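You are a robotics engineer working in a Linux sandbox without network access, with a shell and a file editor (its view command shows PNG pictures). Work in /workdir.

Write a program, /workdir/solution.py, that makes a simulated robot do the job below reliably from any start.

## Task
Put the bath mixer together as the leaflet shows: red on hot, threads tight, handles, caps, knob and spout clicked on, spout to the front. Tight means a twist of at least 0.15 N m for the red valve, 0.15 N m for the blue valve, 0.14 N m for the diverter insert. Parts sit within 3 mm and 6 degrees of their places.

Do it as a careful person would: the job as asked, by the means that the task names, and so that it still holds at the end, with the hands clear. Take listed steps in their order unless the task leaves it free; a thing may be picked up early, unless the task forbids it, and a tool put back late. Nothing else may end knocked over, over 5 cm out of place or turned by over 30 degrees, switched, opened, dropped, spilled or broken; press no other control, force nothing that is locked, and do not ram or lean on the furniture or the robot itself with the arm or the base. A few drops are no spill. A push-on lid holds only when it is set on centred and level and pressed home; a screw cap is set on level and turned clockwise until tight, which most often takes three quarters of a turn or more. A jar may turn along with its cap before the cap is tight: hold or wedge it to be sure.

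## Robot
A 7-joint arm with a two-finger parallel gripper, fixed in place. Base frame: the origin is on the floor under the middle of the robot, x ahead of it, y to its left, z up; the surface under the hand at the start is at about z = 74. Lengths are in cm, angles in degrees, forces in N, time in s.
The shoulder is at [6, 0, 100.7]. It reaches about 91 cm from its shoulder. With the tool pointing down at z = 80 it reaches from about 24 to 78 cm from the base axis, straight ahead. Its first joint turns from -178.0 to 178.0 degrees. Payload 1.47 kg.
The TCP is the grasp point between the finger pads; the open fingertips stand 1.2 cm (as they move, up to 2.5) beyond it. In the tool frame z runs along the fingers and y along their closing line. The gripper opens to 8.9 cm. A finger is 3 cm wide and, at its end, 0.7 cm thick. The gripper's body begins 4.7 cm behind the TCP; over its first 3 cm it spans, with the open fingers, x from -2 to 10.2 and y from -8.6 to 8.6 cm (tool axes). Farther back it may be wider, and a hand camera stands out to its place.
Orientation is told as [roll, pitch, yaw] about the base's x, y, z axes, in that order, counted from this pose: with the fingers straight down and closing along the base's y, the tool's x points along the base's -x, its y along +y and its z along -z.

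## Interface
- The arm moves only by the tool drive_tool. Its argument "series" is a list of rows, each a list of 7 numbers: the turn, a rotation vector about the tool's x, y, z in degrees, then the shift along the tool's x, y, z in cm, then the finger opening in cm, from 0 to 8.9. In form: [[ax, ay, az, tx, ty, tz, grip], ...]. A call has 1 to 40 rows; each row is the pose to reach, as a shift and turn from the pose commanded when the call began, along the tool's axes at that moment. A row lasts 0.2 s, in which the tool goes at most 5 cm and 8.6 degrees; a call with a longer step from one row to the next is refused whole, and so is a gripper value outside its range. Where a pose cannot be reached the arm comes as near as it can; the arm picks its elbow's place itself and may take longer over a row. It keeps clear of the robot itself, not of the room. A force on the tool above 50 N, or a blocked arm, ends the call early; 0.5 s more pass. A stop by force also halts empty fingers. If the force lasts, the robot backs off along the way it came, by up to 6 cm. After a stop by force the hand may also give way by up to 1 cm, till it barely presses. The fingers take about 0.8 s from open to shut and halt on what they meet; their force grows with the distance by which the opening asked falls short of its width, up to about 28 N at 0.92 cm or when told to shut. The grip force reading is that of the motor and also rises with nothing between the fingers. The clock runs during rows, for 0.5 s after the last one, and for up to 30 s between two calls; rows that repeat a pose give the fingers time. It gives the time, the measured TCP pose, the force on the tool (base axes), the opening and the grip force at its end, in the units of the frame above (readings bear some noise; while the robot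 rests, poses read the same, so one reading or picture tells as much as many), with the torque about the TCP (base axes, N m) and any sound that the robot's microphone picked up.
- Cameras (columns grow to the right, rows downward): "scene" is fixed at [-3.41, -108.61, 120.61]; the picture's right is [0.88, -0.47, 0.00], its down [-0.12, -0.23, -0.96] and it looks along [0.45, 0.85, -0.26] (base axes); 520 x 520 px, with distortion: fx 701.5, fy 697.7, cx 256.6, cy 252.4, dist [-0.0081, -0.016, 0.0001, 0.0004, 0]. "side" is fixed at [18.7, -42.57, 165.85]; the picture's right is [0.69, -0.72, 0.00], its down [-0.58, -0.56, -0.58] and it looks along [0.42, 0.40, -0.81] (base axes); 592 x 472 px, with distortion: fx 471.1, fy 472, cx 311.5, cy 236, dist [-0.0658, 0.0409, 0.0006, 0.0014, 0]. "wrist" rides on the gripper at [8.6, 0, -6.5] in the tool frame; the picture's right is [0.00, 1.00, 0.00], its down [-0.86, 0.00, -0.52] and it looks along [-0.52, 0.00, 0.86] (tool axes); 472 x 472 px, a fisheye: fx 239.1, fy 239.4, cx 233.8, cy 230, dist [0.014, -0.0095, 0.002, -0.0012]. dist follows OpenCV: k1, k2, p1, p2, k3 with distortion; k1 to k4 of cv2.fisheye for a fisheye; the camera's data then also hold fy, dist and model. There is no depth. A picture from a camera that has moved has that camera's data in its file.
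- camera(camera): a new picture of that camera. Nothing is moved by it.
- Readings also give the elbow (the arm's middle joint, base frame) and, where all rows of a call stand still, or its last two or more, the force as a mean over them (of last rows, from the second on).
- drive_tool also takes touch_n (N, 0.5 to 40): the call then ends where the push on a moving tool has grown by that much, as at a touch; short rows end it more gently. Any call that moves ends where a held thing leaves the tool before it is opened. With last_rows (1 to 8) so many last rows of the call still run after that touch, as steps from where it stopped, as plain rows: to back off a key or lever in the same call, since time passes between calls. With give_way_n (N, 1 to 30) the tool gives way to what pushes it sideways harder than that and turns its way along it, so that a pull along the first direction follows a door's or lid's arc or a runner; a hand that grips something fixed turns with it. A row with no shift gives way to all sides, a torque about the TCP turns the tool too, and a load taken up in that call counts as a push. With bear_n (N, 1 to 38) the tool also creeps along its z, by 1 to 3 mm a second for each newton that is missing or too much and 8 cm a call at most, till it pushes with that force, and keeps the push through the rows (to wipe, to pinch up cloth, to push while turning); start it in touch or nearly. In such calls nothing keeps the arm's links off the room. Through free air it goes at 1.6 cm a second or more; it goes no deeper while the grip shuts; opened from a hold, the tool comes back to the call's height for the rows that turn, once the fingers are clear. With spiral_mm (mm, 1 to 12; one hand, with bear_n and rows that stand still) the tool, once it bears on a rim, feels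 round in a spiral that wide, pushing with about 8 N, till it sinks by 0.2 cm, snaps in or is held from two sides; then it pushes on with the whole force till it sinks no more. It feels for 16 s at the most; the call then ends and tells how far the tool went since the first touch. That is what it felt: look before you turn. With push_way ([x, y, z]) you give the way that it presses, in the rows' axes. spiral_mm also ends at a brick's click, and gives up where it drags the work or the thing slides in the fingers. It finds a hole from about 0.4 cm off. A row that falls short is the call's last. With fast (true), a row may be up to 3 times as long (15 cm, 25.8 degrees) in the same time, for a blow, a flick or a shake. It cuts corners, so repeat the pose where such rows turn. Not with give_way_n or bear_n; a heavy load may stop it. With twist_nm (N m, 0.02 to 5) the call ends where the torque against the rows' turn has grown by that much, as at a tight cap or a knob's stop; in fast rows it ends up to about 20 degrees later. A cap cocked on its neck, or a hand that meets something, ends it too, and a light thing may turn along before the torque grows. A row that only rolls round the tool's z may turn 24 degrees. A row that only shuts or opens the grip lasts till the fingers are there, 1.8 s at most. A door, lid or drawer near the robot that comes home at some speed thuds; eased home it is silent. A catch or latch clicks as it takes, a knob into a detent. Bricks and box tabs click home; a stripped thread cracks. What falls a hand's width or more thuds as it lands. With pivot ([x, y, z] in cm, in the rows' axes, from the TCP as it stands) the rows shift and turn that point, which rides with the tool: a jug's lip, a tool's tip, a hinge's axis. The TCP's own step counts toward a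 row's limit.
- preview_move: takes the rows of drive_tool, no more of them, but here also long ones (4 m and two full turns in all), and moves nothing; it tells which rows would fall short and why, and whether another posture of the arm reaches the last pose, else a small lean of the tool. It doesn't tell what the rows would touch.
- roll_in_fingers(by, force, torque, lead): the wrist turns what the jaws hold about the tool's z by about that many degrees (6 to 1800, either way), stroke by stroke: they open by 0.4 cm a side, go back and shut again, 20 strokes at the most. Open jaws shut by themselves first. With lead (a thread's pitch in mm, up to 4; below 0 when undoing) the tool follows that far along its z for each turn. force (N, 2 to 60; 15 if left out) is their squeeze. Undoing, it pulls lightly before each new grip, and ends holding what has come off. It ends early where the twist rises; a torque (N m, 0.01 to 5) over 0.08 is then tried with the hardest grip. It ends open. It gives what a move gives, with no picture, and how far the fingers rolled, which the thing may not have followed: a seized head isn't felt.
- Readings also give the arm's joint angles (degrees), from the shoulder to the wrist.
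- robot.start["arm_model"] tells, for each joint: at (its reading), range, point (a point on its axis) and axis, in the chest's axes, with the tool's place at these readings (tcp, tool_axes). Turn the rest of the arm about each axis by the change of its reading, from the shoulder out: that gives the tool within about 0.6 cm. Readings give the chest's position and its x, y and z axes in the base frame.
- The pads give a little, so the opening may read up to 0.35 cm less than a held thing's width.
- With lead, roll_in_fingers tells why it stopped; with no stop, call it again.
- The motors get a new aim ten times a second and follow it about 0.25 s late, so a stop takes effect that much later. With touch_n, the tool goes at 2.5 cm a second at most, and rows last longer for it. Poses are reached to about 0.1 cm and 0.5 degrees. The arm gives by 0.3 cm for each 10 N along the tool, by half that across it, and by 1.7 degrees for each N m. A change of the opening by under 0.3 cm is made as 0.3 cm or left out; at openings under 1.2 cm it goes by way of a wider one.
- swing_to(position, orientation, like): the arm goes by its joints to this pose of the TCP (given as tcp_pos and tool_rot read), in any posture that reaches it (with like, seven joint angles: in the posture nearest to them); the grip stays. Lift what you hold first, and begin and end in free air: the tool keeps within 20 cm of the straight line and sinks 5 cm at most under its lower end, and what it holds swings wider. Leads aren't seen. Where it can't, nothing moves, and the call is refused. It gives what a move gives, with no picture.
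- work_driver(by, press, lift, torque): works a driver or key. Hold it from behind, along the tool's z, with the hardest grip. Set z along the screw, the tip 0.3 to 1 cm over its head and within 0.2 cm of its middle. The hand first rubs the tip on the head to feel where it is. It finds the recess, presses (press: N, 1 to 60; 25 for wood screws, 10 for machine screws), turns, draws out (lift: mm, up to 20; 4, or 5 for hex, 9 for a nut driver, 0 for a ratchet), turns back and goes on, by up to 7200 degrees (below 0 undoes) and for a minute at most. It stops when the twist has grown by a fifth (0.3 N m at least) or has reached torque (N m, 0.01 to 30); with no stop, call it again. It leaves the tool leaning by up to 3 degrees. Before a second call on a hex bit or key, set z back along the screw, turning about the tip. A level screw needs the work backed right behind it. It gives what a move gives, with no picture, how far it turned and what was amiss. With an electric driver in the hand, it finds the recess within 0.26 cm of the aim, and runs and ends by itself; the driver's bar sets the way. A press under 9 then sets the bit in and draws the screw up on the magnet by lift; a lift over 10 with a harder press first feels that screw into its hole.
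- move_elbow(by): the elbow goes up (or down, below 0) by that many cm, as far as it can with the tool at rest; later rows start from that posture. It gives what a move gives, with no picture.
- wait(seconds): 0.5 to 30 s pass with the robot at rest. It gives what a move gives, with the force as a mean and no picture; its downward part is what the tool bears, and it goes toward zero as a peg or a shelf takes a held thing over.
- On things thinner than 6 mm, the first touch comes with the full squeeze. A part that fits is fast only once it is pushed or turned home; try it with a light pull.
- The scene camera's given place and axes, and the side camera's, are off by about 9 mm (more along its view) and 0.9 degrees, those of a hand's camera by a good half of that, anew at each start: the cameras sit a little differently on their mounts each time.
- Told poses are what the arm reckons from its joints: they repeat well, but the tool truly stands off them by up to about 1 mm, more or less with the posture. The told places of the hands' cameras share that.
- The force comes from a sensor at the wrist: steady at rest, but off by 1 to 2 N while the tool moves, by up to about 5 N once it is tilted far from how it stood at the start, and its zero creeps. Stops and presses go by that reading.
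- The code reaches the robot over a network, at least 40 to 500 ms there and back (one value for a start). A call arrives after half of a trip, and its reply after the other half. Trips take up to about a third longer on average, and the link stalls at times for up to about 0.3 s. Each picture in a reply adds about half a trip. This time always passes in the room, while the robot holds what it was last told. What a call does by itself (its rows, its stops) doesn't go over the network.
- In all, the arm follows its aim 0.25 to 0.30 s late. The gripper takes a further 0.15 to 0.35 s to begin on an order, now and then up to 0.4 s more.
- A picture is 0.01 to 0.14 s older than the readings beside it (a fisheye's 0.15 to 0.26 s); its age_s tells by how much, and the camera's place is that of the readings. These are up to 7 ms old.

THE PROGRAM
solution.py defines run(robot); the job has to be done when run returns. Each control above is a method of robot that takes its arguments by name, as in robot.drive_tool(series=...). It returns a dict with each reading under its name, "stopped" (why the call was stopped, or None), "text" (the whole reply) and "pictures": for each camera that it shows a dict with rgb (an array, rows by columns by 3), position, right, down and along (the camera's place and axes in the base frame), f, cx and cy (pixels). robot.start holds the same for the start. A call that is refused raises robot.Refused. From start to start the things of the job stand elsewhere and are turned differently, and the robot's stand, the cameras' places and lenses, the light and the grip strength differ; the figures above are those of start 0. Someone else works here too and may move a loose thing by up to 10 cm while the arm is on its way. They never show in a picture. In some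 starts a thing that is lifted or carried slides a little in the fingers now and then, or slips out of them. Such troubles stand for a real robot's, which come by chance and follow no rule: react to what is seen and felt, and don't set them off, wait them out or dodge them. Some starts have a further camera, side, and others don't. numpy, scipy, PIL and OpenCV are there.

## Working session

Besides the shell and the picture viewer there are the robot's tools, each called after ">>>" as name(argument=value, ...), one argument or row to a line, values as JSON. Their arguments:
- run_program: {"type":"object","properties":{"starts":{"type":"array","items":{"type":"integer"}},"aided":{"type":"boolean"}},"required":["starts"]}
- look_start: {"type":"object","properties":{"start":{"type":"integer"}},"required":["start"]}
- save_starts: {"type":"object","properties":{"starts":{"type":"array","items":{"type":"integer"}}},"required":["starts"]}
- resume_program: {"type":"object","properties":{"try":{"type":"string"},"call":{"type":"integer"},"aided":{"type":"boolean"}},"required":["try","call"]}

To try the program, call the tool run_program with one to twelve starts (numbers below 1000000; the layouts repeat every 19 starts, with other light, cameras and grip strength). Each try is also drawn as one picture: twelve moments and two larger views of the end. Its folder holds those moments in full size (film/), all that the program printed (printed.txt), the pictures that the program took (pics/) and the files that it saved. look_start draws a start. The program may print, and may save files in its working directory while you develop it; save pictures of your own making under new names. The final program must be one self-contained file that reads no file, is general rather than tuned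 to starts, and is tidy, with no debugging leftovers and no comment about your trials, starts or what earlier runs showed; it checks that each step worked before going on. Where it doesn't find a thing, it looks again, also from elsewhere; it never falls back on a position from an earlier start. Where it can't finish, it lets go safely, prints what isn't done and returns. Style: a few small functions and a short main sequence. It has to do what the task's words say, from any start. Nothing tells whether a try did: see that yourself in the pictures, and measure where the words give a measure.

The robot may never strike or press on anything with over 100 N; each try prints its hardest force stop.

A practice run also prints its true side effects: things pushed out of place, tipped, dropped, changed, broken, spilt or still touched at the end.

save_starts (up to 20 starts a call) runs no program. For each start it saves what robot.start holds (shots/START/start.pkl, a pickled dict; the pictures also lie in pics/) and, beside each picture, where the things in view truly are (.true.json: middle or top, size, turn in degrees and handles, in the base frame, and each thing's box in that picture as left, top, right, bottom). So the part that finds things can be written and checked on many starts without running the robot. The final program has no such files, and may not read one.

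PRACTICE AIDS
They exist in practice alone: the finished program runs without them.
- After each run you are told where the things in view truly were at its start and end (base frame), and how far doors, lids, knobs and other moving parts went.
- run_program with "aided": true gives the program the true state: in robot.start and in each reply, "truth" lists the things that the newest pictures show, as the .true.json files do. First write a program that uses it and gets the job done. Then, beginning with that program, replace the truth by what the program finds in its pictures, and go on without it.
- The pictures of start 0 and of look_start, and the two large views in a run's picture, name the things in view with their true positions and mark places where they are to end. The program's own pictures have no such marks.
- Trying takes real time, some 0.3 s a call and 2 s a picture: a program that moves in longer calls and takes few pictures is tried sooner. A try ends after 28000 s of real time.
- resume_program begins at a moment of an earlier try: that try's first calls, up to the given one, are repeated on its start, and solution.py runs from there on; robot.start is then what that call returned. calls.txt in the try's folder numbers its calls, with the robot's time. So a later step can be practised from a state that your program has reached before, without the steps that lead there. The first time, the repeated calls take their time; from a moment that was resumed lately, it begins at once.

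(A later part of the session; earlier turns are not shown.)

```bash
cd /workdir; sed -n 1,520p solution.py
```

```text
"""Puts the bath mixer together, guided by the wrist camera, the force sensor and the microphone.

Every thing on the table has a shape, which is fitted to wrist pictures to find its pose. Grips and ways are planned
around these shapes. The parts go on in the leaflet's order, and each is checked by twist, height and click before the
next. After a setback the part is looked for anew. Units: cm, degrees, N; a pose is a 4 x 4 matrix.
"""
import itertools
import re
import warnings
from contextlib import contextmanager, suppress
from dataclasses import dataclass
from functools import cache

import cv2
import numpy as np
from scipy.ndimage import gaussian_filter, maximum_filter
from scipy.optimize import least_squares
from scipy.spatial import cKDTree
from scipy.spatial.transform import Rotation

warnings.filterwarnings('ignore', 'Gimbal lock')        # a level tool has many equivalent angles, and any will do

TABLE = 74.0
X, Y, Z = np.eye(3)


# ---------------------------------------------------------------- geometry

def unit(vectors):
    return vectors / (np.linalg.norm(vectors, axis=-1, keepdims=True) + 1e-12)


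def turn(vector):
    return Rotation.from_rotvec(vector, degrees=True).as_matrix()


def turn_vector(rotation):
    return Rotation.from_matrix(rotation).as_rotvec(degrees=True)


def heading(angle):
    return np.array([np.cos(np.radians(angle)), np.sin(np.radians(angle)), 0.0])


def bearing(vector):
    return float(np.degrees(np.arctan2(vector[1], vector[0])))


def wrap(angle, period=360):
    return (angle + period / 2) % period - period / 2


def frame(position=(0, 0, 0), rotation=np.eye(3)):
    pose = np.eye(4)
    pose[:3, :3], pose[:3, 3] = rotation, position
    return pose


def spun(angle, axis=Z):
    return frame(rotation=turn(angle * axis))


def shifted(pose, shift):
    return frame(shift) @ pose


def placed(pose, points):
    return points @ pose[:3, :3].T + pose[:3, 3]


def apart(pose, other):
    return float(np.linalg.norm(pose[:3, 3] - other[:3, 3]))


# ---------------------------------------------------------------- shapes

RED, BLUE, BRASS, WOOD, PAPER, CHROME, DARK = range(7)
SCATTER = np.outer(np.arange(1, 40001), [0.7548776662, 0.5698402910]) % 1


def draw_lots(weights, count):
    """Indices spread evenly in proportion to the weights, and how far into its share each one fell."""
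    ends = np.cumsum(weights)
    marks = (np.arange(count) + 0.5) / count * ends[-1]
    index = np.searchsorted(ends, marks)
    return index, (ends[index] - marks) / weights[index]


class Shape:
    """A surface of four-sided facets, made of skins: (rings of points, a colour for each band between two rings)."""

    def __init__(self, *skins):
        facets, colours, edges, sides = [], [], [], []
        for rings, bands in skins:
            beside = np.roll(rings, -1, 1)
            index = sum(map(len, facets)) + np.arange(len(bands) * rings.shape[1]).reshape(len(bands), -1)
            facets.append(np.stack([rings[:-1], beside[:-1], beside[1:], rings[1:]], 2).reshape(-1, 4, 3))
            colours.append(np.repeat(bands, rings.shape[1]))
            edges += [np.stack([rings[:-1], rings[1:]], 2), np.stack([rings[1:-1], beside[1:-1]], 2)]
            sides += [np.stack([index, np.roll(index, 1, 1)], 2), np.stack([index[:-1], index[1:]], 2)]
        self.facets, self.colours = np.concatenate(facets), np.concatenate(colours)
        self.edges = np.concatenate([e.reshape(-1, 2, 3) for e in edges])
        self.sides = np.concatenate([s.reshape(-1, 2) for s in sides])
        spans = np.cross(self.facets[:, 2] - self.facets[:, 0], self.facets[:, 3] - self.facets[:, 1]) / 2
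        self.areas, self.normals = np.linalg.norm(spans, axis=1), unit(spans)
        left, right = self.sides.T
        bend = (self.normals[left] * self.normals[right]).sum(1)
        self.sharp = (bend < 0.8) | (self.colours[left] != self.colours[right])
        spots = self.spots(draw_lots(self.areas, min(int(self.areas.sum() * 8), 8000))[0])
        self.cloud = np.vstack([spots, self.edges[:, 0]])
        self.middle, self.balance = (self.cloud.min(0) + self.cloud.max(0)) / 2, spots.mean(0)

    def spots(self, index):
        a, b = SCATTER[:len(index)].T
        return np.einsum('kn,nkd->nd', [(1 - a) * (1 - b), a * (1 - b), a * b, (1 - a) * b], self.facets[index])

    def hides(self, points, eye, front):
        """Which points lie behind the facets that front the eye."""
        corners, normals, rays = self.facets[front] - eye, self.normals[front], points - eye
        walls = np.cross(corners, np.roll(corners, -1, 1)).transpose(1, 2, 0)
        return ((rays @ walls <= 1e-9).all(0) & (rays @ normals.T < (corners[:, 0] * normals).sum(1) - 0.08)).any(1)


def lathe(profile, pose=np.eye(4), sides=20):
    """A skin turned from (radius, height, colour of the band that follows), listed from the bottom up."""
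    circle = np.array([heading(a) for a in np.arange(sides) * 360 / sides])
    return placed(pose, np.array([r * circle + z * Z for r, z, _ in profile])), [c for _, _, c in profile[:-1]]


def rod(radius, low, high, colour, pose=np.eye(4), sides=20):
    return lathe([(0, low, colour), (radius, low, colour), (radius, high, colour), (0, high, colour)], pose, sides)


def block(low, high, colour, pose=np.eye(4)):
    rings, bands = rod(2 ** 0.5, -1, 1, colour, spun(45), 4)
    return placed(pose, low + (rings + 1) / 2 * np.subtract(high, low)), bands


def valve(colour):
    return Shape(lathe([(0, 0, colour), (.8, 0, colour), (.8, .35, BRASS), (.83, 1.75, BRASS)]),
                 rod(1.385, 1.75, 3.1, BRASS, spun(30), 6),
                 lathe([(.85, 3.1, colour), (.85, 4, BRASS), (.4, 4.3, BRASS), (.4, 5.8, BRASS), (0, 5.8, BRASS)]))


def handle(colour):
    ball = [(.7 * np.sin(a), 2.3 - .7 * np.cos(a), colour) for a in np.linspace(0, np.pi, 8)]
    arms = [frame(1.75 * Z) @ spun(a) @ spun(90, Y) for a in (45, 135, 225, 315)]
    hub = [(.45, .5, DARK), (.45, 0, CHROME), (1.35, 0, colour), (1.35, .7, CHROME), (1.35, 2.6, CHROME),
           (.74, 2.6, DARK), (.74, 2, DARK)]
    return Shape(lathe(hub), *[lathe(ball, arm, 12) for arm in arms],
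                 *[lathe([(.35, 1.35, CHROME), (.35, 1.7, CHROME)], arm, 12) for arm in arms])


def cap(colour):
    return Shape(lathe([(0, 0, CHROME), (.65, 0, CHROME), (.65, .6, CHROME), (1.15, .6, CHROME), (1.15, 1, colour),
                        (1.15, 1.35, colour), (.9, 1.55, colour), (0, 1.6, colour)]))


def insert():
    return Shape(lathe([(0, 0, BRASS), (.65, 0, BRASS), (.65, 1.3, BRASS), (1.25, 1.3, BRASS), (1.25, 2.7, BRASS),
                        (.3, 2.7, CHROME), (.3, 4.1, CHROME), (0, 4.1, CHROME)]))


def shroud():
    return Shape(lathe([(.9, 1, DARK), (1.7, 0, CHROME), (2.05, 0, CHROME), (2.05, 1.2, CHROME), (1.87, 1.6, CHROME),
                        (1.35, 2.2, CHROME), (.9, 2.2, DARK), (.9, 1.6, DARK)]))


def ring():
    return Shape(lathe([(1.41, .9, CHROME), (1.41, 0, CHROME), (1.95, 0, CHROME), (1.95, 1, CHROME), (1.41, 1, CHROME),
                        (1.41, .9, CHROME)]))


def knob():
    return Shape(lathe([(0, 0, DARK), (1, 0, DARK), (1, .5, CHROME), (1, 1.7, CHROME), (1.2, 1.7, CHROME),
                        (1.2, 2.1, CHROME), (1.05, 2.35, CHROME), (0, 2.4, CHROME)]))


def spout():
    """Its foot stands on the origin and its outlet lies toward -x."""
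    bends = [frame((x, 0, 9.6 - radius)) @ spun(-angle, Y) @ frame(radius * X)
             for x, radius, start in ((-2.8, 2.8, 0), (-6.65, 1.8, 90)) for angle in range(start, start + 91, 15)]
    foot = [(0, .1, BRASS), (.92, .1, BRASS), (.92, 1.85, CHROME), (1.68, 1.85, CHROME), (1.68, 2.8, CHROME),
            (.95, 3.3, CHROME)]
    outlet = [(.95, 1.55, CHROME), (1.1, 1.55, CHROME), (1.1, 3, DARK), (0, 3, DARK)]
    skins = [lathe(foot)] + [lathe([(.95, 0, CHROME)], bend) for bend in bends] + [lathe(outlet, bends[-1])]
    rings = np.concatenate([skin[0] for skin in skins])
    return Shape((rings, [BRASS] * 2 + [CHROME] * (len(rings) - 4) + [DARK]))


def mixer():
    """The origin lies on the table under the middle boss; the labels face -x."""
    port = [(2.7, 2.2, CHROME), (2.7, 2.6, CHROME), (1.7, 3.4, CHROME), (2.1, 4.2, CHROME), (2.1, 8.75, CHROME),
            (1.28, 8.75, BRASS), (.9, 8.75, DARK), (.9, 8, DARK)]
    boss = [(1.9, 4, CHROME), (1.9, 7.6, CHROME), (1.3, 7.6, CHROME), (1.3, 8.75, CHROME), (1, 8.75, DARK),
            (1, 8, DARK)]
    post = [(1.5, 4.2, CHROME), (1.5, 8.75, CHROME), (.74, 8.75, DARK), (.74, 8, DARK)]
    return Shape(block((-5, -12, 0), (7, 12, 2.2), WOOD), lathe(port, frame(7.5 * Y)),
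                 lathe(port, frame(-7.5 * Y)), lathe(boss), lathe(post, frame(4.6 * X)),
                 lathe([(1.7, -5.6, CHROME), (1.7, 5.6, CHROME)], frame(5.7 * Z) @ spun(90, X)))


def hole(radius, x, top):
    return lathe([(radius + .05, top, WOOD), (radius, top, DARK), (0, top, DARK)], frame(x * X))


@dataclass
class Hold:
    """A place for the fingers: they close along the y axis of its pose."""
    width: float
    pose: np.ndarray
    span: np.ndarray            # half of the stretch that the pads must cover


@dataclass
class Thing:
    shape: Shape
    colour: int                 # what gives it away from afar
    repeat: int = 0             # the turn about its axis after which it looks the same; 0 if it is round
    tilts: tuple = (0,)         # how it can rest, the usual way first
    holds: tuple = ()           # for putting it on
    grabs: tuple = ()           # good enough for moving it about
    low: float = 0              # the fingers stay this far over its bottom when it goes on
    seat: np.ndarray = None     # where it ends, in the mixer's frame
    entry: float = 0            # how far over the seat it is still free
    start: float = 0            # how far over the seat it comes to rest before it is screwed or pressed home
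    joint: str = 'loose'
    rim: float = 0              # the opening at which the fingertips meet its top


def band(width, low, high):
    return Hold(width, frame((low + high) / 2 * Z), (high - low) / 2 * Z)


def pinches(thing):
    """Holds across a whole thing, wherever its two outermost spots lie about opposite each other."""
    holds = []
    for yaw, tilt in itertools.product(range(0, thing.repeat or 1, 15), range(-90, 91, 15)):
        axes = spun(yaw) @ spun(tilt, X)
        points = thing.shape.cloud @ axes[:3, :3]
        one, two = (points[depth > depth.max() - .05].mean(0) for depth in (points[:, 1], -points[:, 1]))
        width, span = (one - two)[1], (one - two) / 2 * [1, 0, 1]
        if np.linalg.norm(span) < width / 4.5 and width < 7:
            holds.append(Hold(width, axes @ frame((one + two) / 2), abs(span) + .2))
    return holds


def side_parts(name, colour, y):
    """The parts of the hot or the cold side."""
    balls = [Hold(4.7, frame(1.7 * Z), 1.2 * X)]
    arm = [Hold(1.4, spun(a) @ frame((2.3, 0, 1.75)), .2 * X) for a in (45, 225)]
    return {
        f'{name} valve': Thing(valve(colour), BRASS, tilts=(90, 0), holds=[band(2.6, 2.6, 2.85)],
                               grabs=[band(.8, 4.7, 5.5), band(1.65, .4, 1.2)], low=1.2,
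                               seat=frame((0, y, 7)), entry=1.75, start=.8, joint='thread'),
        f'{name} handle': Thing(handle(colour), colour, repeat=90, tilts=(0, 57.5, 180), holds=balls, grabs=arm, low=.3,
                                seat=frame((0, y, 11.2)) @ spun(45), entry=1.6, start=.12, joint='click'),
        f'{name} cap': Thing(cap(colour), colour, tilts=(0, 50, 90, 180), holds=[band(2.25, .9, 1.2)], low=.6,
                             seat=frame((0, y, 13.35)), entry=.45, start=.1, joint='click'),
        f'{name} shroud': Thing(shroud(), CHROME, tilts=(0, 90, 130, 180), holds=[band(4.1, .7, 1)], low=.3,
                                seat=frame((0, y, 8.8)), entry=4, rim=2.1),
    }


def tube(pose):
    return [Hold(2, pose @ spun(angle), .7 * Z) for angle in range(0, 360, 15)]


THINGS = {
    'mixer': Thing(mixer(), WOOD, repeat=360, seat=np.eye(4)),
    'leaflet': Thing(Shape(block((0, -21, 0), (.2, 21, 29.7), PAPER, spun(27, Y))), PAPER, repeat=360),
    'valve holder': Thing(Shape(block((-8.5, -2.8, 0), (8.5, 2.8, 2.4), WOOD),
                                *[hole(.9, x, 2.4) for x in (-5.8, 0, 5.8)]), WOOD, repeat=180),
    'spout holder': Thing(Shape(block((-7.2, -3.4, 0), (7.2, 3.4, 3), WOOD), rod(1.1, 3, 5.8, WOOD, frame(-4.6 * X)),
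                                hole(.95, 3.8, 3)), WOOD, repeat=360),
    'spout': Thing(spout(), CHROME, repeat=360, holds=tube(frame((-4.5, 0, 9.6)) @ spun(90, Y)),
                   grabs=tube(frame(5.5 * Z)), low=3.5, seat=frame(7 * Z), entry=1.65, start=.1, joint='click'),
    **side_parts('red', RED, 7.5),
    **side_parts('blue', BLUE, -7.5),
    'insert': Thing(insert(), BRASS, tilts=(90, 65, 124, 0), holds=[band(2.5, 2.2, 2.45)],
                    grabs=[band(.6, 3.2, 3.9), band(1.3, .2, .75)], low=.95,
                    seat=frame((4.6, 0, 7.55)), entry=1.2, start=.4, joint='thread'),
    'ring': Thing(ring(), CHROME, tilts=(0, 90), holds=[band(3.9, .55, .75)], low=.2,
                  seat=frame(7.8 * Z), entry=.95, rim=3),
    'knob': Thing(knob(), CHROME, tilts=(0, 83, 180), holds=[band(2.35, 1.75, 2.05)], low=.5,
                  seat=frame((4.6, 0, 10.4)), entry=1.25, start=.12, joint='click'),
}
SHAPES = {name: thing.shape for name, thing in THINGS.items()}
STAND = np.array([((-.2, -21.5, 0), (18, 21.5, 30))])   # a box around the leaflet and its stand, in the sheet's axes


def finger_reach(opening):
    """How far the fingertips stand beyond the TCP."""
    return np.sqrt(5.5 ** 2 - (opening - 1.8) ** 2 / 4) - 3.0


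@cache
def hand_boxes(opening):
    """The gripper, its camera and the wrist as (low corner, high corner) in tool axes."""
    tip, side = finger_reach(opening), opening / 2
    finger = [((-1.5, side, tip - 1.3), (1.5, side + .7, tip)), ((-1.5, side, tip - 5), (1.5, side + 1.4, tip - 1.3)),
              ((-1.5, side - 1, tip - 6.5), (1.5, side + 2.8, tip - 4.5)),
              ((-1.5, 0, tip - 10), (1.5, side + 4.9, tip - 6.2))]
    fingers = [np.sort(np.multiply(box, (1, mirror, 1)), 0) for box in finger for mirror in (1, -1)]
    body = [((-2.4, -5.1, -7), (2.4, 5.1, -4.7)), ((-3.8, -5.1, -14.5), (3.8, 5.1, -7)),
            ((-5.9, -3, -12.5), (0, 3, -8)), ((3.8, -2, -14), (11.2, 2, -5)),
            ((-4, -4, -21), (4, 4, -14.5)), ((-7, -7, -34), (7, 7, -21))]
    return np.array(fingers + body)


# ---------------------------------------------------------------- pictures

EXPECTED = np.eye(7, 6)
EXPECTED[[RED, BLUE], [BLUE, RED]] = -2
ZERO, UNIT = 128, 64            # how layers are kept in bytes


def ramp(values, low, high):
    return np.clip((values - low) / (high - low), 0, 1)


def blur(image, sigma):
    return cv2.GaussianBlur(image, (0, 0), sigma)


def colour_layers(image):
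    """How well each pixel fits each colour; the table has been scaled to (1, 1, 1)."""
    hue, saturation, value = cv2.split(cv2.cvtColor(image, cv2.COLOR_RGB2HSV))
    saturation = saturation * value / (value + 0.1)
    grey, around = ramp(saturation, .4, .25), cv2.morphologyEx(blur(value, 1), cv2.MORPH_OPEN, np.ones((45, 45)))

    def near(middle, width):
        return ramp(abs(wrap(hue - middle)), width + 8, width)

    return [near(0, 12) * ramp(saturation, .25, .45), near(220, 25) * ramp(saturation, .25, .45),
            near(42, 14) * ramp(saturation, .5, .7), near(34, 12) * ramp(saturation, .25, .4),
            ramp(value, 1.4, 1.8) * grey, ramp(value / (around + 0.1), 1.2, 1.8) * grey]


def edge_layers(image):
    """The direction of the edge at each pixel, as a vector of twice its angle whose length saturates."""
    image = blur(np.log(image + 0.3), 0.6)
    du, dv = (cv2.Sobel(image, -1, *order, scale=1 / 8) for order in ((1, 0), (0, 1)))
    energy = (du * du + dv * dv).sum(2)
    damping = np.sqrt(energy + 1e-6) * (np.sqrt(blur(energy, 2)) + 0.05) * 1.3
    return [(dv * dv - du * du).sum(2) / damping, -2 * (du * dv).sum(2) / damping]


class View:
    """A wrist picture with its camera, turned into layers of evidence for colours and edges."""

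    def __init__(self, picture, tool, opening):
        self.picture, self.tool, self.opening = picture, tool, opening
        self.told = frame(picture['position'], np.array([picture[k] for k in ('right', 'down', 'along')]).T)
        self.pose = self.told
        self.scale = np.array([picture['f'], picture['fy']], np.float32)
        self.centre = np.array([picture['cx'], picture['cy']], np.float32)

    def stretch(self, angle):
        square = angle * angle
        k = [float(k) for k in self.picture['dist']]
        return 1 + square * (k[0] + square * (k[1] + square * (k[2] + square * k[3])))

    def pixels(self, points):
        local = np.float32(points - self.pose[:3, 3]) @ np.float32(self.pose[:3, :3])
        radius = np.hypot(local[..., 0], local[..., 1]) + np.float32(1e-9)
        angle = np.arctan2(radius, local[..., 2])
        return local[..., :2] * (angle * self.stretch(angle) / radius)[..., None] * self.scale + self.centre

    def rays(self, pixels):
        """Directions in the camera's own axes."""
        flat = (pixels - self.centre) / self.scale
        angle = bent = np.linalg.norm(flat, axis=-1, keepdims=True)
        for _ in range(5):
            angle = bent / self.stretch(angle)
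        return np.concatenate([unit(flat) * np.sin(angle), np.cos(angle)], -1)

    def develop(self, mount):
        """Applies the camera's true mounting and works out the layers."""
        self.pose = self.told @ mount
        rgb = self.picture['rgb'].astype(np.float32)
        self.grid = self.rays(np.dstack(np.indices(rgb.shape[:2])[::-1])[2::4, 2::4] - 0.5)
        self.depth = self.clear = self.depth_of(hand_boxes(self.opening)[:9], self.tool) * (self.grid[..., 2] > 0.54)
        down = -(self.grid @ self.pose[2, :3])
        table = rgb[2::4, 2::4][(self.clear > 99) & (down > min(.7, down.max() - .2))]
        table = table[np.ptp(table, axis=1) < 0.25 * table.max(1)]
        image = rgb / np.median(table[table.sum(1) <= np.percentile(table.sum(1), 70)], axis=0) / 1.05
        self.sharp = cv2.convertScaleAbs(cv2.merge(colour_layers(image) + edge_layers(image)), alpha=UNIT, beta=ZERO)
        self.soft = blur(self.sharp, 2)
        return self

    def depth_of(self, boxes, pose):
        """For every fourth pixel, how far the camera sees before one of the boxes is in the way, over the table."""
        inside = np.linalg.inv(pose) @ self.pose
        crossings = (boxes[:, :, None, None] - inside[:3, 3]) / (self.grid @ inside[:3, :3].T + 1e-9)
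        enter, leave = crossings.min(1).max(-1), crossings.max(1).min(-1)
        hit = (enter < leave) & (enter > 0) & (self.pose[2, 3] + enter * (self.grid @ self.pose[2, :3]) > TABLE)
        return cv2.erode(np.where(hit, enter, 999).min(0).astype(np.float32), np.ones((3, 3)))

    def cells(self, points):
        cell = np.floor((self.pixels(points) + 0.5) / 4).astype(np.int16)
        inside = ((cell >= 0) & (cell < self.clear.shape[::-1])).all(-1)
        return cell[..., 1] * inside, cell[..., 0] * inside

    def distance(self, points):
        return np.linalg.norm(points - self.pose[:3, 3].astype(points.dtype), axis=-1)

    def shade(self, known):
        """Notes what the known things hide. Nothing counts in front of the leaflet, whose drawings mislead."""
        depth, cloud = np.full_like(self.clear, 999), cloud_of(known)
        np.minimum.at(depth, self.cells(cloud), self.distance(cloud) + 1.5)
        self.depth = np.minimum(self.clear, cv2.morphologyEx(depth, cv2.MORPH_OPEN, np.ones((3, 3))))
        if 'leaflet' in known:
            self.depth *= self.depth_of(STAND, known['leaflet'] @ spun(27, Y)) == 999

    def sees(self, points):
        return self.distance(points) < self.depth[self.cells(points)]

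    def sample(self, layers, points, beyond=0):
        return cv2.remap(layers, self.pixels(points), None, cv2.INTER_LINEAR, borderValue=[beyond] * 4)


def decoded(layers):
    return (layers.astype(np.float32) - ZERO) / UNIT


def calibrate(views):
    """How the camera sits on its mount: the correction under which rays to matched features meet."""
    sift = cv2.SIFT_create(contrastThreshold=0.01)
    features = [sift.detectAndCompute(cv2.cvtColor(v.picture['rgb'], cv2.COLOR_RGB2GRAY), None) for v in views]
    spots = [cv2.KeyPoint_convert(keys) - 0.25 for keys, _ in features]
    pairs = []
    for i, j in itertools.combinations(range(len(views)), 2):
        for best, second in cv2.BFMatcher().knnMatch(features[i][1], features[j][1], k=2):
            a, b = spots[i][best.queryIdx], spots[j][best.trainIdx]
            if best.distance < 0.7 * second.distance and np.linalg.norm(a - b) > 5:
                pairs.append((i, j, a, b))
    first, second, a, b = map(np.array, zip(*pairs))
    a, b, told = views[0].rays(a), views[0].rays(b), np.array([v.told for v in views])

    def misses(x):
        poses = told @ frame(x[:3], turn(x[3:]))
        one, two = np.einsum('nij,nj->ni', poses[first, :3, :3], a), np.einsum('nij,nj->ni', poses[second, :3, :3], b)
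        base = unit(poses[second, :3, 3] - poses[first, :3, 3])
        across = np.cross(base, one), np.cross(base, two)
        return (across[0] * two).sum(1) / np.linalg.norm(np.hstack(across), axis=1) * views[0].scale[0]

    x = np.zeros(6)
    for scale in (5, 2, 1, .3):
        x = least_squares(misses, x, loss='cauchy', f_scale=scale).x
    return frame(x[:3], turn(x[3:]))


def template(view, shape, pose, count):
    """Points of the shape that the view should show, and for each the weight of every layer."""
    eye = placed(np.linalg.inv(pose), view.pose[:3, 3])
    sight = unit(eye - shape.facets.mean(1))
    facing = (sight * shape.normals).sum(1)
    mirrored = (2 * facing[:, None] * shape.normals - sight) @ pose[2, :3]
    shows = (facing > 0) & (shape.colours != DARK) & ((shape.colours != CHROME) | (mirrored > 0))
    left, right = facing[shape.sides.T] > 0
    drawn = ((left != right) | (left & shape.sharp)) * (0.25 + shows[shape.sides].any(1))
    start, along = shape.edges[:, 0], shape.edges[:, 1] - shape.edges[:, 0]
    edge, share = draw_lots(drawn * np.linalg.norm(np.cross(along, unit(start - eye)), axis=1), 2 * count)
    on_edges = start[edge] + share[:, None] * along[edge]
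    step = view.pixels(placed(pose, on_edges + 0.1 * unit(along[edge]))) - view.pixels(placed(pose, on_edges))
    angle = 2 * np.arctan2(step[:, 1], step[:, 0])
    facet, _ = draw_lots(np.maximum(facing, 0) * (shows + 1e-3) * (1 + (shape.colours <= BLUE)) * shape.areas, count)
    points, weights = np.vstack([on_edges, shape.spots(facet)]), np.zeros((3 * count, 8), np.float32)
    bare = ~shape.hides(points, eye, facing > 0)
    weights[:-count, 6:] = np.stack([np.cos(angle), np.sin(angle)], 1) / (1 + bare[:-count].sum())
    weights[-count:, :6] = EXPECTED[shape.colours[facet]] * 0.5 / (1 + bare[-count:].sum())
    seen = bare & view.sees(placed(pose, points))
    return points[seen], weights[seen], seen.sum() / (1 + bare.sum())


def scorer(views, shape, pose, count):
    """A function that rates poses near the given one, from about 0 (nothing there) to about 1 (a perfect match)."""
    middle = placed(pose, shape.middle)
    near = sorted(views, key=lambda v: v.distance(middle) + 99 * (not v.sees(middle + Z)))[:5]
    parts = [(v, min(1, 25 / v.distance(middle)) ** 2, *template(v, shape, pose, count)) for v in near]
    total = 0.2 + sum(worth * share for _, worth, _, _, share in parts)

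    def rate(poses, soft=False):
        score = np.zeros(len(poses))
        for view, worth, points, weights, share in parts:
            if share:
                spots = points @ poses[:, :3, :3].transpose(0, 2, 1) + poses[:, None, :3, 3]
                values = decoded(view.sample(view.soft if soft else view.sharp, spots, ZERO))
                score += worth * values.reshape(len(poses), -1) @ weights.ravel()
        return score / total
    return rate


def nudged(pose, axes, steps):
    """The pose shifted along and turned about the axes by each row of (x, y, z, turn vector)."""
    moves = np.tile(np.eye(4), (len(steps), 1, 1))
    moves[:, :3, :3], moves[:, :3, 3] = turn(steps[:, 3:]), steps[:, :3]
    return axes @ moves @ np.linalg.inv(axes) @ pose


def fit(views, shape, pose, freedom, rough=False, axes=None):
    """Improves a pose within about the freedom (x, y, z, turn vector). Returns its score and the pose."""
    rate = scorer(views, shape, pose, 25 if rough else 80)
    axes = frame(placed(pose, shape.middle)) if axes is None else axes
    chance, free = np.random.default_rng(0), np.count_nonzero(freedom)
    best = np.zeros((1, 6))
    for spread in np.geomspace(1, 0.2 if rough else 0.06, free + (0 if rough else 4)):
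        steps = np.vstack([best, np.resize(best, (25 * free, 6)) + spread * chance.normal(0, freedom, (25 * free, 6))])
        scores = rate(nudged(pose, axes, steps), rough)
        best = steps[np.argsort(-scores)[:4]]
    return scores.max(), nudged(pose, axes, best)[0]


# ---------------------------------------------------------------- finding things

SPACE = np.stack(np.meshgrid(np.arange(23, 95, .5), np.arange(-66, 66, .5), np.arange(.5, 13, .5) + TABLE,
                             indexing='ij'), -1).astype(np.float32)
FLOOR = SPACE[:, :, 0] - .5 * Z
HOLDER_SEAT = frame((3.8, 0, 1))
```

```bash
cd /workdir; sed -n 520,1010p solution.py
```

```text
HOLDER_SEAT = frame((3.8, 0, 1))
LOOSE = np.array([.4, .4, .4, 7, 7, 7])


def cloud_of(known):
    return np.vstack([np.zeros((0, 3))] + [placed(pose, SHAPES[name].cloud) for name, pose in known.items()])


def cell_of(points):
    return np.clip(np.round((points - SPACE[0, 0, 0]) * 2).astype(int), 0, np.array(SPACE.shape[:3]) - 1)


def agreement(views, colour, points):
    """How well the views agree on a colour (for chrome: on edges and lights) at the points."""
    total, worth, flat = 0, 0.1, points.reshape(len(points), -1, 3)
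    for view in views:
        layer = decoded(view.soft[..., colour])
        if colour == CHROME:
            edges = np.linalg.norm(decoded(view.sharp[..., 6:]), axis=-1)
            layer = blur(edges, 1) * (1 - decoded(view.soft[..., WOOD])) + layer / 3
        weight = view.sees(flat) * np.minimum(1, 25 / view.distance(flat)) ** 3
        total, worth = total + weight * np.sqrt(abs(view.sample(layer, flat))), worth + weight
    return ((total / worth) ** 2).reshape(points.shape[:-1])


def peaks(strength, count):
    index = np.flatnonzero((strength == maximum_filter(strength, 7)) & (strength > 0.01))
    return np.unravel_index(index[np.argsort(-strength.ravel()[index])[:count]], strength.shape)


def hints(views, colour, height, radius, count, cloud):
    """Free places on the table over which something of the colour shows."""
    free = np.ones(FLOOR.shape[:2], np.uint8)
    free[tuple(cell_of(cloud[cloud[:, 2] < TABLE + 3.5]).T[:2])] = 0
    strength = agreement(views, colour, FLOOR + height * Z) * cv2.erode(free, np.ones((3, 3)))
    return FLOOR[peaks(blur(strength, radius * 2), count)]


def resting(shape, spot, rotation):
    """The pose of a shape that is turned so and rests on the spot."""
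    middle, lowest = placed(rotation, shape.middle), placed(rotation, shape.cloud)[:, 2].min()
    return shifted(rotation, spot - [middle[0], middle[1], lowest])


def rest_poses(thing, spot, tilts):
    """The ways in which a thing can rest on the spot at these tilts."""
    step = 12 if thing.colour == WOOD else 30
    return [resting(thing.shape, spot, spun(yaw) @ spun(tilt, Y))
            for tilt in tilts for yaw in range(0, 360 if tilt % 180 else max(thing.repeat, 1), step)]


def best_of(fits, count):
    """The best (score, pose) pairs, leaving out near copies."""
    kept = []
    for score, pose in sorted(fits, key=lambda found: -found[0]):
        copies = (apart(pose, other) < 0.8 and pose[:3, 2] @ other[:3, 2] > .9 for _, other in kept)
        if len(kept) < count and not any(copies):
            kept.append((score, pose))
    return kept


def search(views, shape, starts, reach, freedom):
    """The best fits within reach of the given poses; a freedom in z lets them leave their level."""
    grid, freedom = np.arange(-reach, reach + 0.1, max(0.4, reach / 20)), np.array(freedom)
    steps, fits = np.array([(x, y, z, 0, 0, 0) for x in grid for y in grid for z in (grid if freedom[2] else [0])]), []
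    for start in starts:
        poses = nudged(start, np.eye(4), steps)
        scores = scorer(views, shape, start, 25)(poses, soft=True)
        fits.append((scores.max(), poses[scores.argmax()]))
    fits = [fit(views, shape, pose, freedom, rough=True) for _, pose in best_of(fits, 20 if freedom[2] else 10)]
    return [fit(views, shape, pose, freedom / 2.5) for _, pose in best_of(fits, 8 if freedom[2] else 5)]


def likeliest(shape, fits, cloud):
    """The best (score, pose), given that things tend to lie low but sink neither into the table nor into each other."""
    tree, rated = cKDTree(cloud), []
    for score, pose in fits:
        points = placed(pose, shape.cloud[::7])
        lowest = points[:, 2].min()
        inside = tree.query(points[points[:, 2] > lowest + .45], distance_upper_bound=.4)[0] < .4
        aloft = np.interp(lowest - TABLE, [1, 2.2, 3.2, 4], [0, .1, .15, .35])
        rated.append((score - inside.mean() - aloft - np.mean(points[:, 2] < TABLE - .3), pose))
    return max(rated, key=lambda found: found[0], default=(0, None))


def other_rests(views, thing, pose, tilts, cloud, doubt=0):
    """Fits at these tilts on whatever lies under the pose, their scores lessened by the doubt."""
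    x, y, z = placed(pose, thing.shape.middle)
    ground = cloud[(np.linalg.norm(cloud[:, :2] - [x, y], axis=1) < .5) & (cloud[:, 2] < z), 2].max(initial=TABLE)
    fits = search(views, thing.shape, rest_poses(thing, np.array([x, y, ground]), tilts), .8, [.4, .4, 0, 0, 0, 8])
    return [(score - doubt, pose) for score, pose in fits]


def find_mixer(views, known):
    spots = hints(views, WOOD, 2.2, 4, 3, cloud_of(known))
    starts = [resting(SHAPES['mixer'], spot, spun(yaw)) for spot in spots for yaw in range(-30, 31, 6)]
    return search(views, SHAPES['mixer'], starts, 10, [.5, .5, 0, 0, 0, 3])


def find_leaflet(views):
    """The leaflet stands at the back of the table and faces the robot."""
    starts = [frame((82, 0, TABLE)) @ spun(yaw) for yaw in range(-25, 26, 5)]
    return search(views, SHAPES['leaflet'], starts, 20, [.5, .5, 0, 0, 0, 3])


def find_spout(views, known):
    """The spout stands in its holder, or else has toppled near it."""
    if 'spout holder' not in known:
        return []
    holder, shape = known['spout holder'], SHAPES['spout']
    found = search(views, shape, [holder @ spun(yaw) @ HOLDER_SEAT for yaw in (0, 180)], .4, [.5, .5, 0, 0, 0, 3])
    if likeliest(shape, found, cloud_of(known))[0] < 0.5:
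        found += hunt(views, 'spout', known, placed(holder, 4 * Z))
    return found


def find_resting(views, thing, known):
    """Fits for a thing that rests on the table, wherever its colour shows."""
    shape, cloud, size = thing.shape, cloud_of(known), np.ptp(thing.shape.cloud, axis=0)
    spots = hints(views, thing.colour, 1.2 if thing.tilts[0] else size[2] * .7, min(size[:2]) / 3,
                  10 if thing.colour == CHROME else 5, cloud)
    starts = [pose for spot in spots for pose in rest_poses(thing, spot, thing.tilts[:1])]
    freedom = [.5, .5, 0, 0, 0, 8 * (len(starts) > len(spots))]
    found = search(views, shape, starts, 4 if thing.colour == WOOD else 1.6, freedom)
    if found and thing.tilts[1:]:
        found += other_rests(views, thing, likeliest(shape, found, cloud)[1], thing.tilts[1:], cloud, 0.05)
    return found


def find(views, name, known):
    """Looks for a thing among those already known. Returns (score, pose)."""
    if name == 'mixer':
        found = find_mixer(views, known)
    elif name == 'leaflet':
        found = find_leaflet(views)
    elif name == 'spout':
        found = find_spout(views, known)
    else:
        found = find_resting(views, THINGS[name], known)
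    return likeliest(SHAPES[name], found, cloud_of(known))


def presence(views, colour, known, box):
    """For the cells in a box of the space, how much speaks for something new of the colour; low cells are likelier."""
    volume, taken = np.zeros((2, *SPACE.shape[:3]), np.float32)
    volume[box] = agreement(views, colour, SPACE[box])
    taken[tuple(cell_of(cloud_of(known)).T)] = 1
    return volume * (1 - maximum_filter(taken, (5, 5, 1))) * (1 - (SPACE[..., 2] - TABLE) / 30)


def orientations(repeat):
    tilts, yaws = np.degrees(np.arccos(np.linspace(1, -1, 160))), np.arange(160) * 137.5
    spins = range(0, repeat or 1, 18)
    return np.array([spun(yaw) @ spun(tilt, Y) @ spun(spin) for tilt, yaw in zip(tilts, yaws) for spin in spins])


def hunt(views, name, known, spot):
    """The best fits for a thing near the spot, however it is turned."""
    thing, shape = THINGS[name], SHAPES[name]
    volume = presence(views, thing.colour, known, tuple(map(slice, cell_of(spot - 15), cell_of(spot + 15))))
    facets, _ = draw_lots(shape.areas * (shape.colours == thing.colour), 40)
    marks = shape.spots(facets) - 0.5 * shape.normals[facets]
    anchor = marks[np.argmin(np.linalg.norm(marks - shape.middle, axis=1))]
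    near = np.linalg.norm(SPACE - spot, axis=-1) < np.ptp(shape.cloud, axis=0).max() / 2 + 1
    anchors, starts = SPACE[near][np.argsort(-volume[near])[:900:3]], []
    for rotation in orientations(thing.repeat):
        points = anchors[:, None] + placed(rotation, marks - anchor)
        scores = (volume[tuple(cell_of(points).T)].T * (points[..., 2] > TABLE)).mean(1)
        starts.append((scores.max(), shifted(rotation, anchors[scores.argmax()] - placed(rotation, anchor))))
    return search(views, shape, [pose for _, pose in sorted(starts, key=lambda s: -s[0])[:200]], 0.8, LOOSE)


def suspects(views, name, known):
    """Where a thing that is not in its usual pose may be: the best (score, pose) pairs."""
    volume = presence(views, THINGS[name].colour, known, np.s_[:])
    spots = SPACE[peaks(gaussian_filter(volume, 2), 6 if THINGS[name].colour == CHROME else 3)]
    fits = [likeliest(SHAPES[name], hunt(views, name, known, spot), cloud_of(known)) for spot in spots]
    return best_of([found for found in fits if found[0] > 0.1], 3)


def in_fixtures(views, thing, fixtures):
    """For each of the poses in which a fixture would hold a thing, the best fit however the thing is turned in it."""
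    return [max(search(views, thing.shape, [fixture @ spun(yaw) for yaw in range(0, thing.repeat or 1, 10)], 0,
                       [.2, .2, 0, 0, 0, 6 * (thing.repeat > 0)]), key=lambda found: found[0]) for fixture in fixtures]


def examine(views, name, pose, known, fixtures):
    """The best (score, pose) near a pose, from close views. Resting, or sitting in a fixture, wins if about as good."""
    thing, shape, cloud, middle = THINGS[name], SHAPES[name], cloud_of(known), placed(pose, SHAPES[name].middle)
    score, free = likeliest(shape, hunt(views, name, known, middle) + [fit(views, shape, pose, LOOSE / 2)], cloud)
    fits = [(score - 0.06, fit(views, shape, free, LOOSE / 5)[1])]
    if name != 'spout':
        fits.append(likeliest(shape, other_rests(views, thing, free, thing.tilts, cloud), cloud))
    fits += [fit(views, shape, held, [.1, .1, .15, 0, 0, 2]) for _, held in
             in_fixtures(views, thing, [fixture for fixture in fixtures if apart(fixture, pose) < 2])]
    return max(fits, key=lambda found: found[0])


def hot_side(views, mixer):
    """1 if the red label is on the mixer's +y side and the blue one on the other, else -1."""
    face = np.array([[(-5, y, z) for y in np.arange(-11, 11.1, .25)] for z in np.arange(.6, 1.7, .25)])
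    facing = [view for view in views if placed(np.linalg.inv(mixer), view.pose[:3, 3])[0] < -8]
    red, blue = (agreement(facing, colour, placed(mixer, face)) for colour in (RED, BLUE))
    return 1 if ((red - blue) * np.sign(face[..., 1])).sum() >= 0 else -1


def find_all(views, known, before, names=THINGS):
    """Adds to the known things those that are still where they were before, then all others that the views show."""
    known = dict(known)
    for name, pose in before.items():
        if name not in known and fit(views, SHAPES[name], pose, [.1, .1, 0, 0, 0, 0])[0] > 0.4:
            known[name] = pose
    for name in names:
        if name not in known:
            score, pose = find(views, name, known)
            if score > 0.25:
                known[name] = pose
        if name in ('mixer', 'spout'):
            for view in views:
                view.shade(known)
    return known


# ---------------------------------------------------------------- the arm

LEVEL = np.diag([-1.0, 1.0, -1.0])
GIVE = 0.075                    # of the arm along the tool, for each newton
CAMERA, SIGHT = np.array([8.6, 0, -6.5]), np.array([-.52, 0, .86])


def pointing(yaw, lean=0):
    """A tool that points down with its camera toward the yaw, the fingers leaning toward the camera's side."""
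    return spun(yaw) @ spun(-lean, Y) @ spun(180, X)


def outward(position):
    return bearing(position - 6 * X)


class Setback(Exception):
    """A step did not work."""


class NoWay(Setback):
    """The hand cannot get to a place, and has not moved."""


class Arm:
    """The robot's controls, with its latest readings."""

    def __init__(self, robot):
        self.robot, self.model = robot, robot.start['arm_model']
        self.chest = frame(robot.start['chest position'], np.array(robot.start['chest axes']).T)
        self.asked, self.held, self.snaps = 8.9, 0, 0
        self.note(robot.start)

    def note(self, reply):
        """Takes in a reply, and raises a setback if the held part is gone."""
        rotation = Rotation.from_euler('xyz', reply['tool_rot'], degrees=True).as_matrix() @ LEVEL
        self.pose, self.joints = frame(reply['tcp_pos'], rotation), np.array(reply['joint angles'])
        self.opening, self.force, self.stopped = reply['opening'], np.array(reply['ft_force']), reply['stopped'] or ''
        self.snaps += 'snap' in str(reply.get('heard'))
        if self.held and (self.opening < self.held - 0.45 or 'left the tool' in self.stopped):
            self.held = 0
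            raise Setback('it slipped out of the fingers')
        return reply

    def forward(self, joints):
        """The tool's pose at these joint angles, with a point and the direction of each joint's axis."""
        pose, points, axes = self.chest, [], []
        turns = turn(np.array(self.model['axis']) * (joints - self.model['at'])[:, None])
        for point, axis, rotation in zip(np.array(self.model['point']), self.model['axis'], turns):
            points.append(placed(pose, point))
            axes.append(pose[:3, :3] @ axis)
            pose = pose @ frame(point - rotation @ point, rotation)
        return pose @ frame(self.model['tcp'], np.array(self.model['tool_axes']).T), np.array(points), np.array(axes)

    def solve(self, goal, joints):
        """Joint angles near the given ones that reach the goal without swivelling the elbow, or None."""
        for _ in range(20):
            pose, points, axes = self.forward(joints)
            error = np.r_[(goal - pose)[:3, 3] / 30, np.radians(turn_vector(goal[:3, :3] @ pose[:3, :3].T))]
            if np.linalg.norm(error) < 2e-3 or joints[3] < 28:
                break
            slopes = np.vstack([np.cross(axes, pose[:3, 3] - points).T / 30, axes.T]) * [1, 1, 0, 1, 1, 1, 1]
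            change = slopes.T @ np.linalg.solve(slopes @ slopes.T + 1e-3 * np.eye(6), error)
            joints = joints + np.clip(np.degrees(change), -20, 20)
        return joints if np.linalg.norm(error) < 0.015 and joints[3] > 34 else None

    def posture(self, goal, spare=3):
        """Joint angles that reach the goal with the elbow up, the wrist unflipped and degrees to spare, or None."""
        swivel, (low, high) = outward(placed(goal, -25 * Z)), np.array(self.model['range']).T
        for bend in (60, -60):
            joints = self.solve(goal, np.array([swivel, 20, 0, 110, 0, bend, wrap(swivel - bearing(goal[:3, 1]) - 90)]))
            if joints is not None:
                joints[6] = wrap(joints[6])
                if np.r_[joints - low, high - joints, 123 - abs(joints[4]), joints[3] - 29].min() > spare:
                    return joints
        return None

    def swing(self, goal, joints):
        """Goes by the joints, in stages short enough to keep to the way that was checked."""
        count = int(1 + np.max(abs(joints - self.joints) / [90, 60, 90, 60, 70, 70, 200]))
        for stage, angles in enumerate(np.linspace(self.joints, joints, count + 1)[1:], 1):
            pose = goal if stage == count else self.forward(angles)[0]
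            told = Rotation.from_matrix(pose[:3, :3] @ LEVEL).as_euler('xyz', degrees=True)
            try:
                self.note(self.robot.swing_to(position=pose[:3, 3].tolist(), orientation=told.tolist(),
                                              like=angles.tolist()))
            except self.robot.Refused:
                count_rows = int(min(37, 3 + abs(angles - self.joints).sum() / 8))
                way = [self.forward(between)[0] for between in np.linspace(self.joints, angles, count_rows)[1:-1]]
                self.drive([self.step_to(between) for between in [*way, pose, pose]])
            if apart(self.pose, pose) > 1:
                raise Setback('the arm was stopped on its way')

    def step_to(self, goal):
        change = np.linalg.inv(self.pose) @ goal
        return np.r_[turn_vector(change[:3, :3]), change[:3, 3]]

    def drive(self, rows, **options):
        return self.note(self.robot.drive_tool(series=[[*map(float, row), self.asked] for row in rows], **options))

    def go(self, goal, step=3.0, **options):
        """Moves in a straight line. Tells whether the tool got there."""
        move = self.step_to(goal)
        count = int(min(39, 1 + max(np.linalg.norm(move[:3]) / 8, np.linalg.norm(move[3:]) / step)))
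        self.drive(np.minimum(np.arange(1, count + 2) / count, 1)[:, None] * move, **options)
        return apart(self.pose, goal) < 0.2

    def rise(self, height):
        self.go(shifted(self.pose, height * Z), step=1.5)

    def feel(self, goal, force=4, step=0.5):
        """Moves gently until it gets there (True) or has been stopped twice at the same place (False)."""
        for _ in range(5):
            before = self.pose
            if self.go(goal, step, touch_n=force):
                return True
            if apart(self.pose, before) < 0.12:
                break
        return False

    def bear_down(self, force, slant, rocks):
        """Presses on what the tool touches, a share aside, until it has clicked home or been rocked at full force."""
        start, rocked = self.pose, 0
        for _ in range(30):
            if self.snaps:
                force, rocks = min(force, 16), 0
            missing = force - np.linalg.norm(self.force)
            rocked += missing < 1.5
            if rocked > rocks or apart(self.pose, start) > 0.9:
                break
            depth, share = np.clip(missing * GIVE, -0.1, 0.3), slant + 0.1 * (rocked > 0) * heading(60 * rocked)
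            astray = self.force * (X + Y) + (self.force[2] + depth / GIVE) * share
            shift = 0.03 * astray - depth * (Z + 0.25 * heading(outward(self.pose[:3, 3])))
            self.drive(np.outer([.33, .66, 1, 1, 1], np.r_[0, 0, 0, shift @ self.pose[:3, :3]]))

    def jaws(self, opening):
        self.asked, self.held = float(np.clip(opening, 0, 8.9)), 0
        self.drive(np.zeros((2, 6)))

    def view(self):
        view = View(self.robot.camera(camera='wrist')['pictures']['wrist'], self.pose, self.opening)
        return view


# ---------------------------------------------------------------- planning grips and ways

CORNERS = np.array(list(itertools.product((0, 1), repeat=3)))
RELEASE = 1.0
PAD = np.array([(x, 0, -depth) for x in np.arange(-1.3, 1.35, .1) for depth in np.arange(.2, 2.5, .1)])


def clearance(tool, boxes, cloud, floor=TABLE):
    """The least distance, up to 3 cm, from boxes on the tool to the cloud and (but for the fingers) to the table."""
    local = (cloud - tool[:3, 3]) @ tool[:3, :3]
    local = local[((local > boxes.min((0, 1)) - 3) & (local < boxes.max((0, 1)) + 3)).all(1)]
    outside = np.maximum(np.maximum(boxes[:, :1] - local, local - boxes[:, 1:]), 0)
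    lowest = placed(tool, boxes[4:, CORNERS, [0, 1, 2]])[..., 2].min() - floor
    return min(np.sqrt((outside ** 2).sum(-1).min(initial=9)), lowest - 0.5)


def wrist_is_clear(wrist, cloud):
    return min(np.linalg.norm(cloud - wrist, axis=1).min(initial=99), wrist[2] - TABLE) > 8.3


def backed(tool, distance):
    """The tool drawn off what its open fingers are around: upward, but along the pads."""
    return shifted(tool, distance * unit(Z - tool[2, 1] * tool[:3, 1] - abs(tool[2, 1]) * tool[:3, 2]))


def awkwardness(arm, tool, opening, cloud):
    """How poor a pose of the hand is for want of room, there and on the way in; infinite if it is impossible."""
    gap = 1
    for rise in (0, 2, 5):
        gap = min(gap, clearance(backed(tool, rise), hand_boxes(opening), cloud))
        if gap < 0.15:
            return np.inf
    joints, above = arm.posture(tool, 8), arm.posture(backed(tool, 5), 7)
    if joints is None or above is None or abs(joints - above).max() > 60:
        return np.inf
    if not wrist_is_clear(arm.forward(joints)[1][4], cloud):
        return np.inf
    return 5 * (1 - gap) ** 2 + (joints[6] / 200) ** 2 + max(0, 45 - joints[3]) / 5


def tilt_of(pose):
    return np.degrees(np.arccos(np.clip(pose[..., 2, 2], -1, 1)))


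def strain(tool):
    """The cost of a tool that does not point straight down."""
    slant, roll = 180 - tilt_of(tool), abs(tool[..., 2, 1])
    return slant / 30 + (slant / 40) ** 2 + np.maximum(slant - 76, 0) / 8 + 3 * roll + 5 * roll ** 2


def sag(shape, hold, pose):
    """The cost of a hold in which a thing's weight would turn it between the pads."""
    lever = pose[..., 2, :3] @ np.cross(shape.balance - hold.pose[:3, 3], hold.pose[:3, 1])
    return (lever * shape.areas.sum() / 200) ** 4


def pad_places(shape, hold, lean, low):
    """How the pads can lie on a hold without meeting anything wider: costs, tool poses and the fingertips' corners."""
    axes, tip = hold.pose @ pointing(0, lean), finger_reach(hold.width)
    half, body = abs(hold.span @ pointing(0, lean)[:3, :3]), placed(np.linalg.inv(axes), shape.cloud[::3])
    wide = body[abs(abs(body[:, 1]) - hold.width / 2 - 1.2) < 1.03] + PAD[:, None]
    margin = np.minimum(-PAD[:, 2] - half[2], 1.5 - abs(PAD[:, 0]) - half[0])
    corners = np.array([(x, y * (hold.width / 2 + 1.2), 0) for x in (-1.5, 1.5) for y in (-1, 1)])
    corners = placed(axes, corners - PAD[:, None])
    fits = (margin > 0.05) & (corners[..., 2].min(1) > low) & ~((abs(wide[..., 0]) < 1.88) & (wide[..., 2] < .2)).any(1)
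    tools = np.tile(axes, (len(PAD), 1, 1))
    tools[:, :3, 3] = placed(axes, -PAD - tip * Z)
    costs = 2 * (1 - np.minimum(margin, 1)) ** 2 + 0.1 * abs(PAD[:, 0]) + 0.1 * abs(PAD[:, 2] + 1.1)
    return costs[fits], tools[fits], corners[fits], np.round(PAD[fits, 0] / 1.2)


def grips(thing, pose, holds, low, doubt=0):
    """Ways to take a thing: (cost, hold, the thing's pose, the tool's pose in the thing's frame)."""
    floor, found = placed(pose, thing.shape.cloud)[:, 2].min(), []
    if thing.repeat == 0 and abs(pose[2, 2]) < 0.999:
        pose = pose @ spun(bearing(-pose[2, :2]))
    copies = np.array([pose @ spun(angle) for angle in range(0, 360, thing.repeat or 15)])
    for hold, lean in itertools.product(holds, np.arange(-180, 180, 7.5)):
        strains = strain(copies @ hold.pose @ pointing(0, lean))
        if strains.min() < 8:
            costs, tools, corners, zones = pad_places(thing.shape, hold, lean, low)
            for copy, extra in zip(copies[strains < 8], strains[strains < 8]):
                free = placed(copy, corners)[..., 2].min(1, initial=999) > floor + 0.2
                for zone in set(zones[free]):
                    best = np.argmin(np.where(free & (zones == zone), costs, np.inf))
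                    found.append((costs[best] + extra + doubt, hold, copy, tools[best]))
    return found


@dataclass
class Plan:
    cost: float = np.inf
    hold: Hold = None
    opening: float = 0          # on the way down
    grip: np.ndarray = None     # the tool's pose in the thing's frame
    pose: np.ndarray = None     # of the thing, before
    goal: np.ndarray = None     # of the thing, afterwards


def plan(arm, shape, ways, goals, cloud, goal_cloud):
    """The best of the ways to take a thing and set it down at one of the goals, which are (cost, pose)."""
    best, rated, (extras, goals) = Plan(), {}, map(np.array, zip(*goals))
    for cost, hold, pose, grip in sorted(ways, key=lambda way: way[0]):
        width = hold.width
        totals = cost + extras + strain(goals @ grip) + sag(shape, hold, goals) + sag(shape, hold, pose)
        if totals.min() > min(best.cost - 0.2, 34) or clearance(grip, hand_boxes(width)[4:], shape.cloud, -99) < 0.2:
            continue
        extra, opening = min((extra + awkwardness(arm, pose @ grip, width + play, cloud), width + play)
                             for play, extra in ((1.6, 0), (0.9, 0.4)))
        for index in np.argsort(totals):
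            if totals[index] + extra < best.cost:
                key = tuple(np.round(goals[index] @ grip * 10).ravel())
                if key not in rated:
                    rated[key] = awkwardness(arm, goals[index] @ grip, width + RELEASE, goal_cloud)
                if totals[index] + extra + rated[key] < best.cost:
                    best = Plan(totals[index] + extra + rated[key], hold, opening, grip, pose, goals[index])
    return best


def room(cloud, spots):
    """How far the spots are from the cloud, above all from its tall parts, and from the table's front edge."""
    low, high = (cKDTree(cloud[cloud[:, 2] > TABLE + height, :2]).query(spots[:, :2])[0] for height in (0, 4))
    return np.minimum(low, 9) + np.minimum(high, 22) / 3 + np.minimum(spots[:, 0], 40)
```

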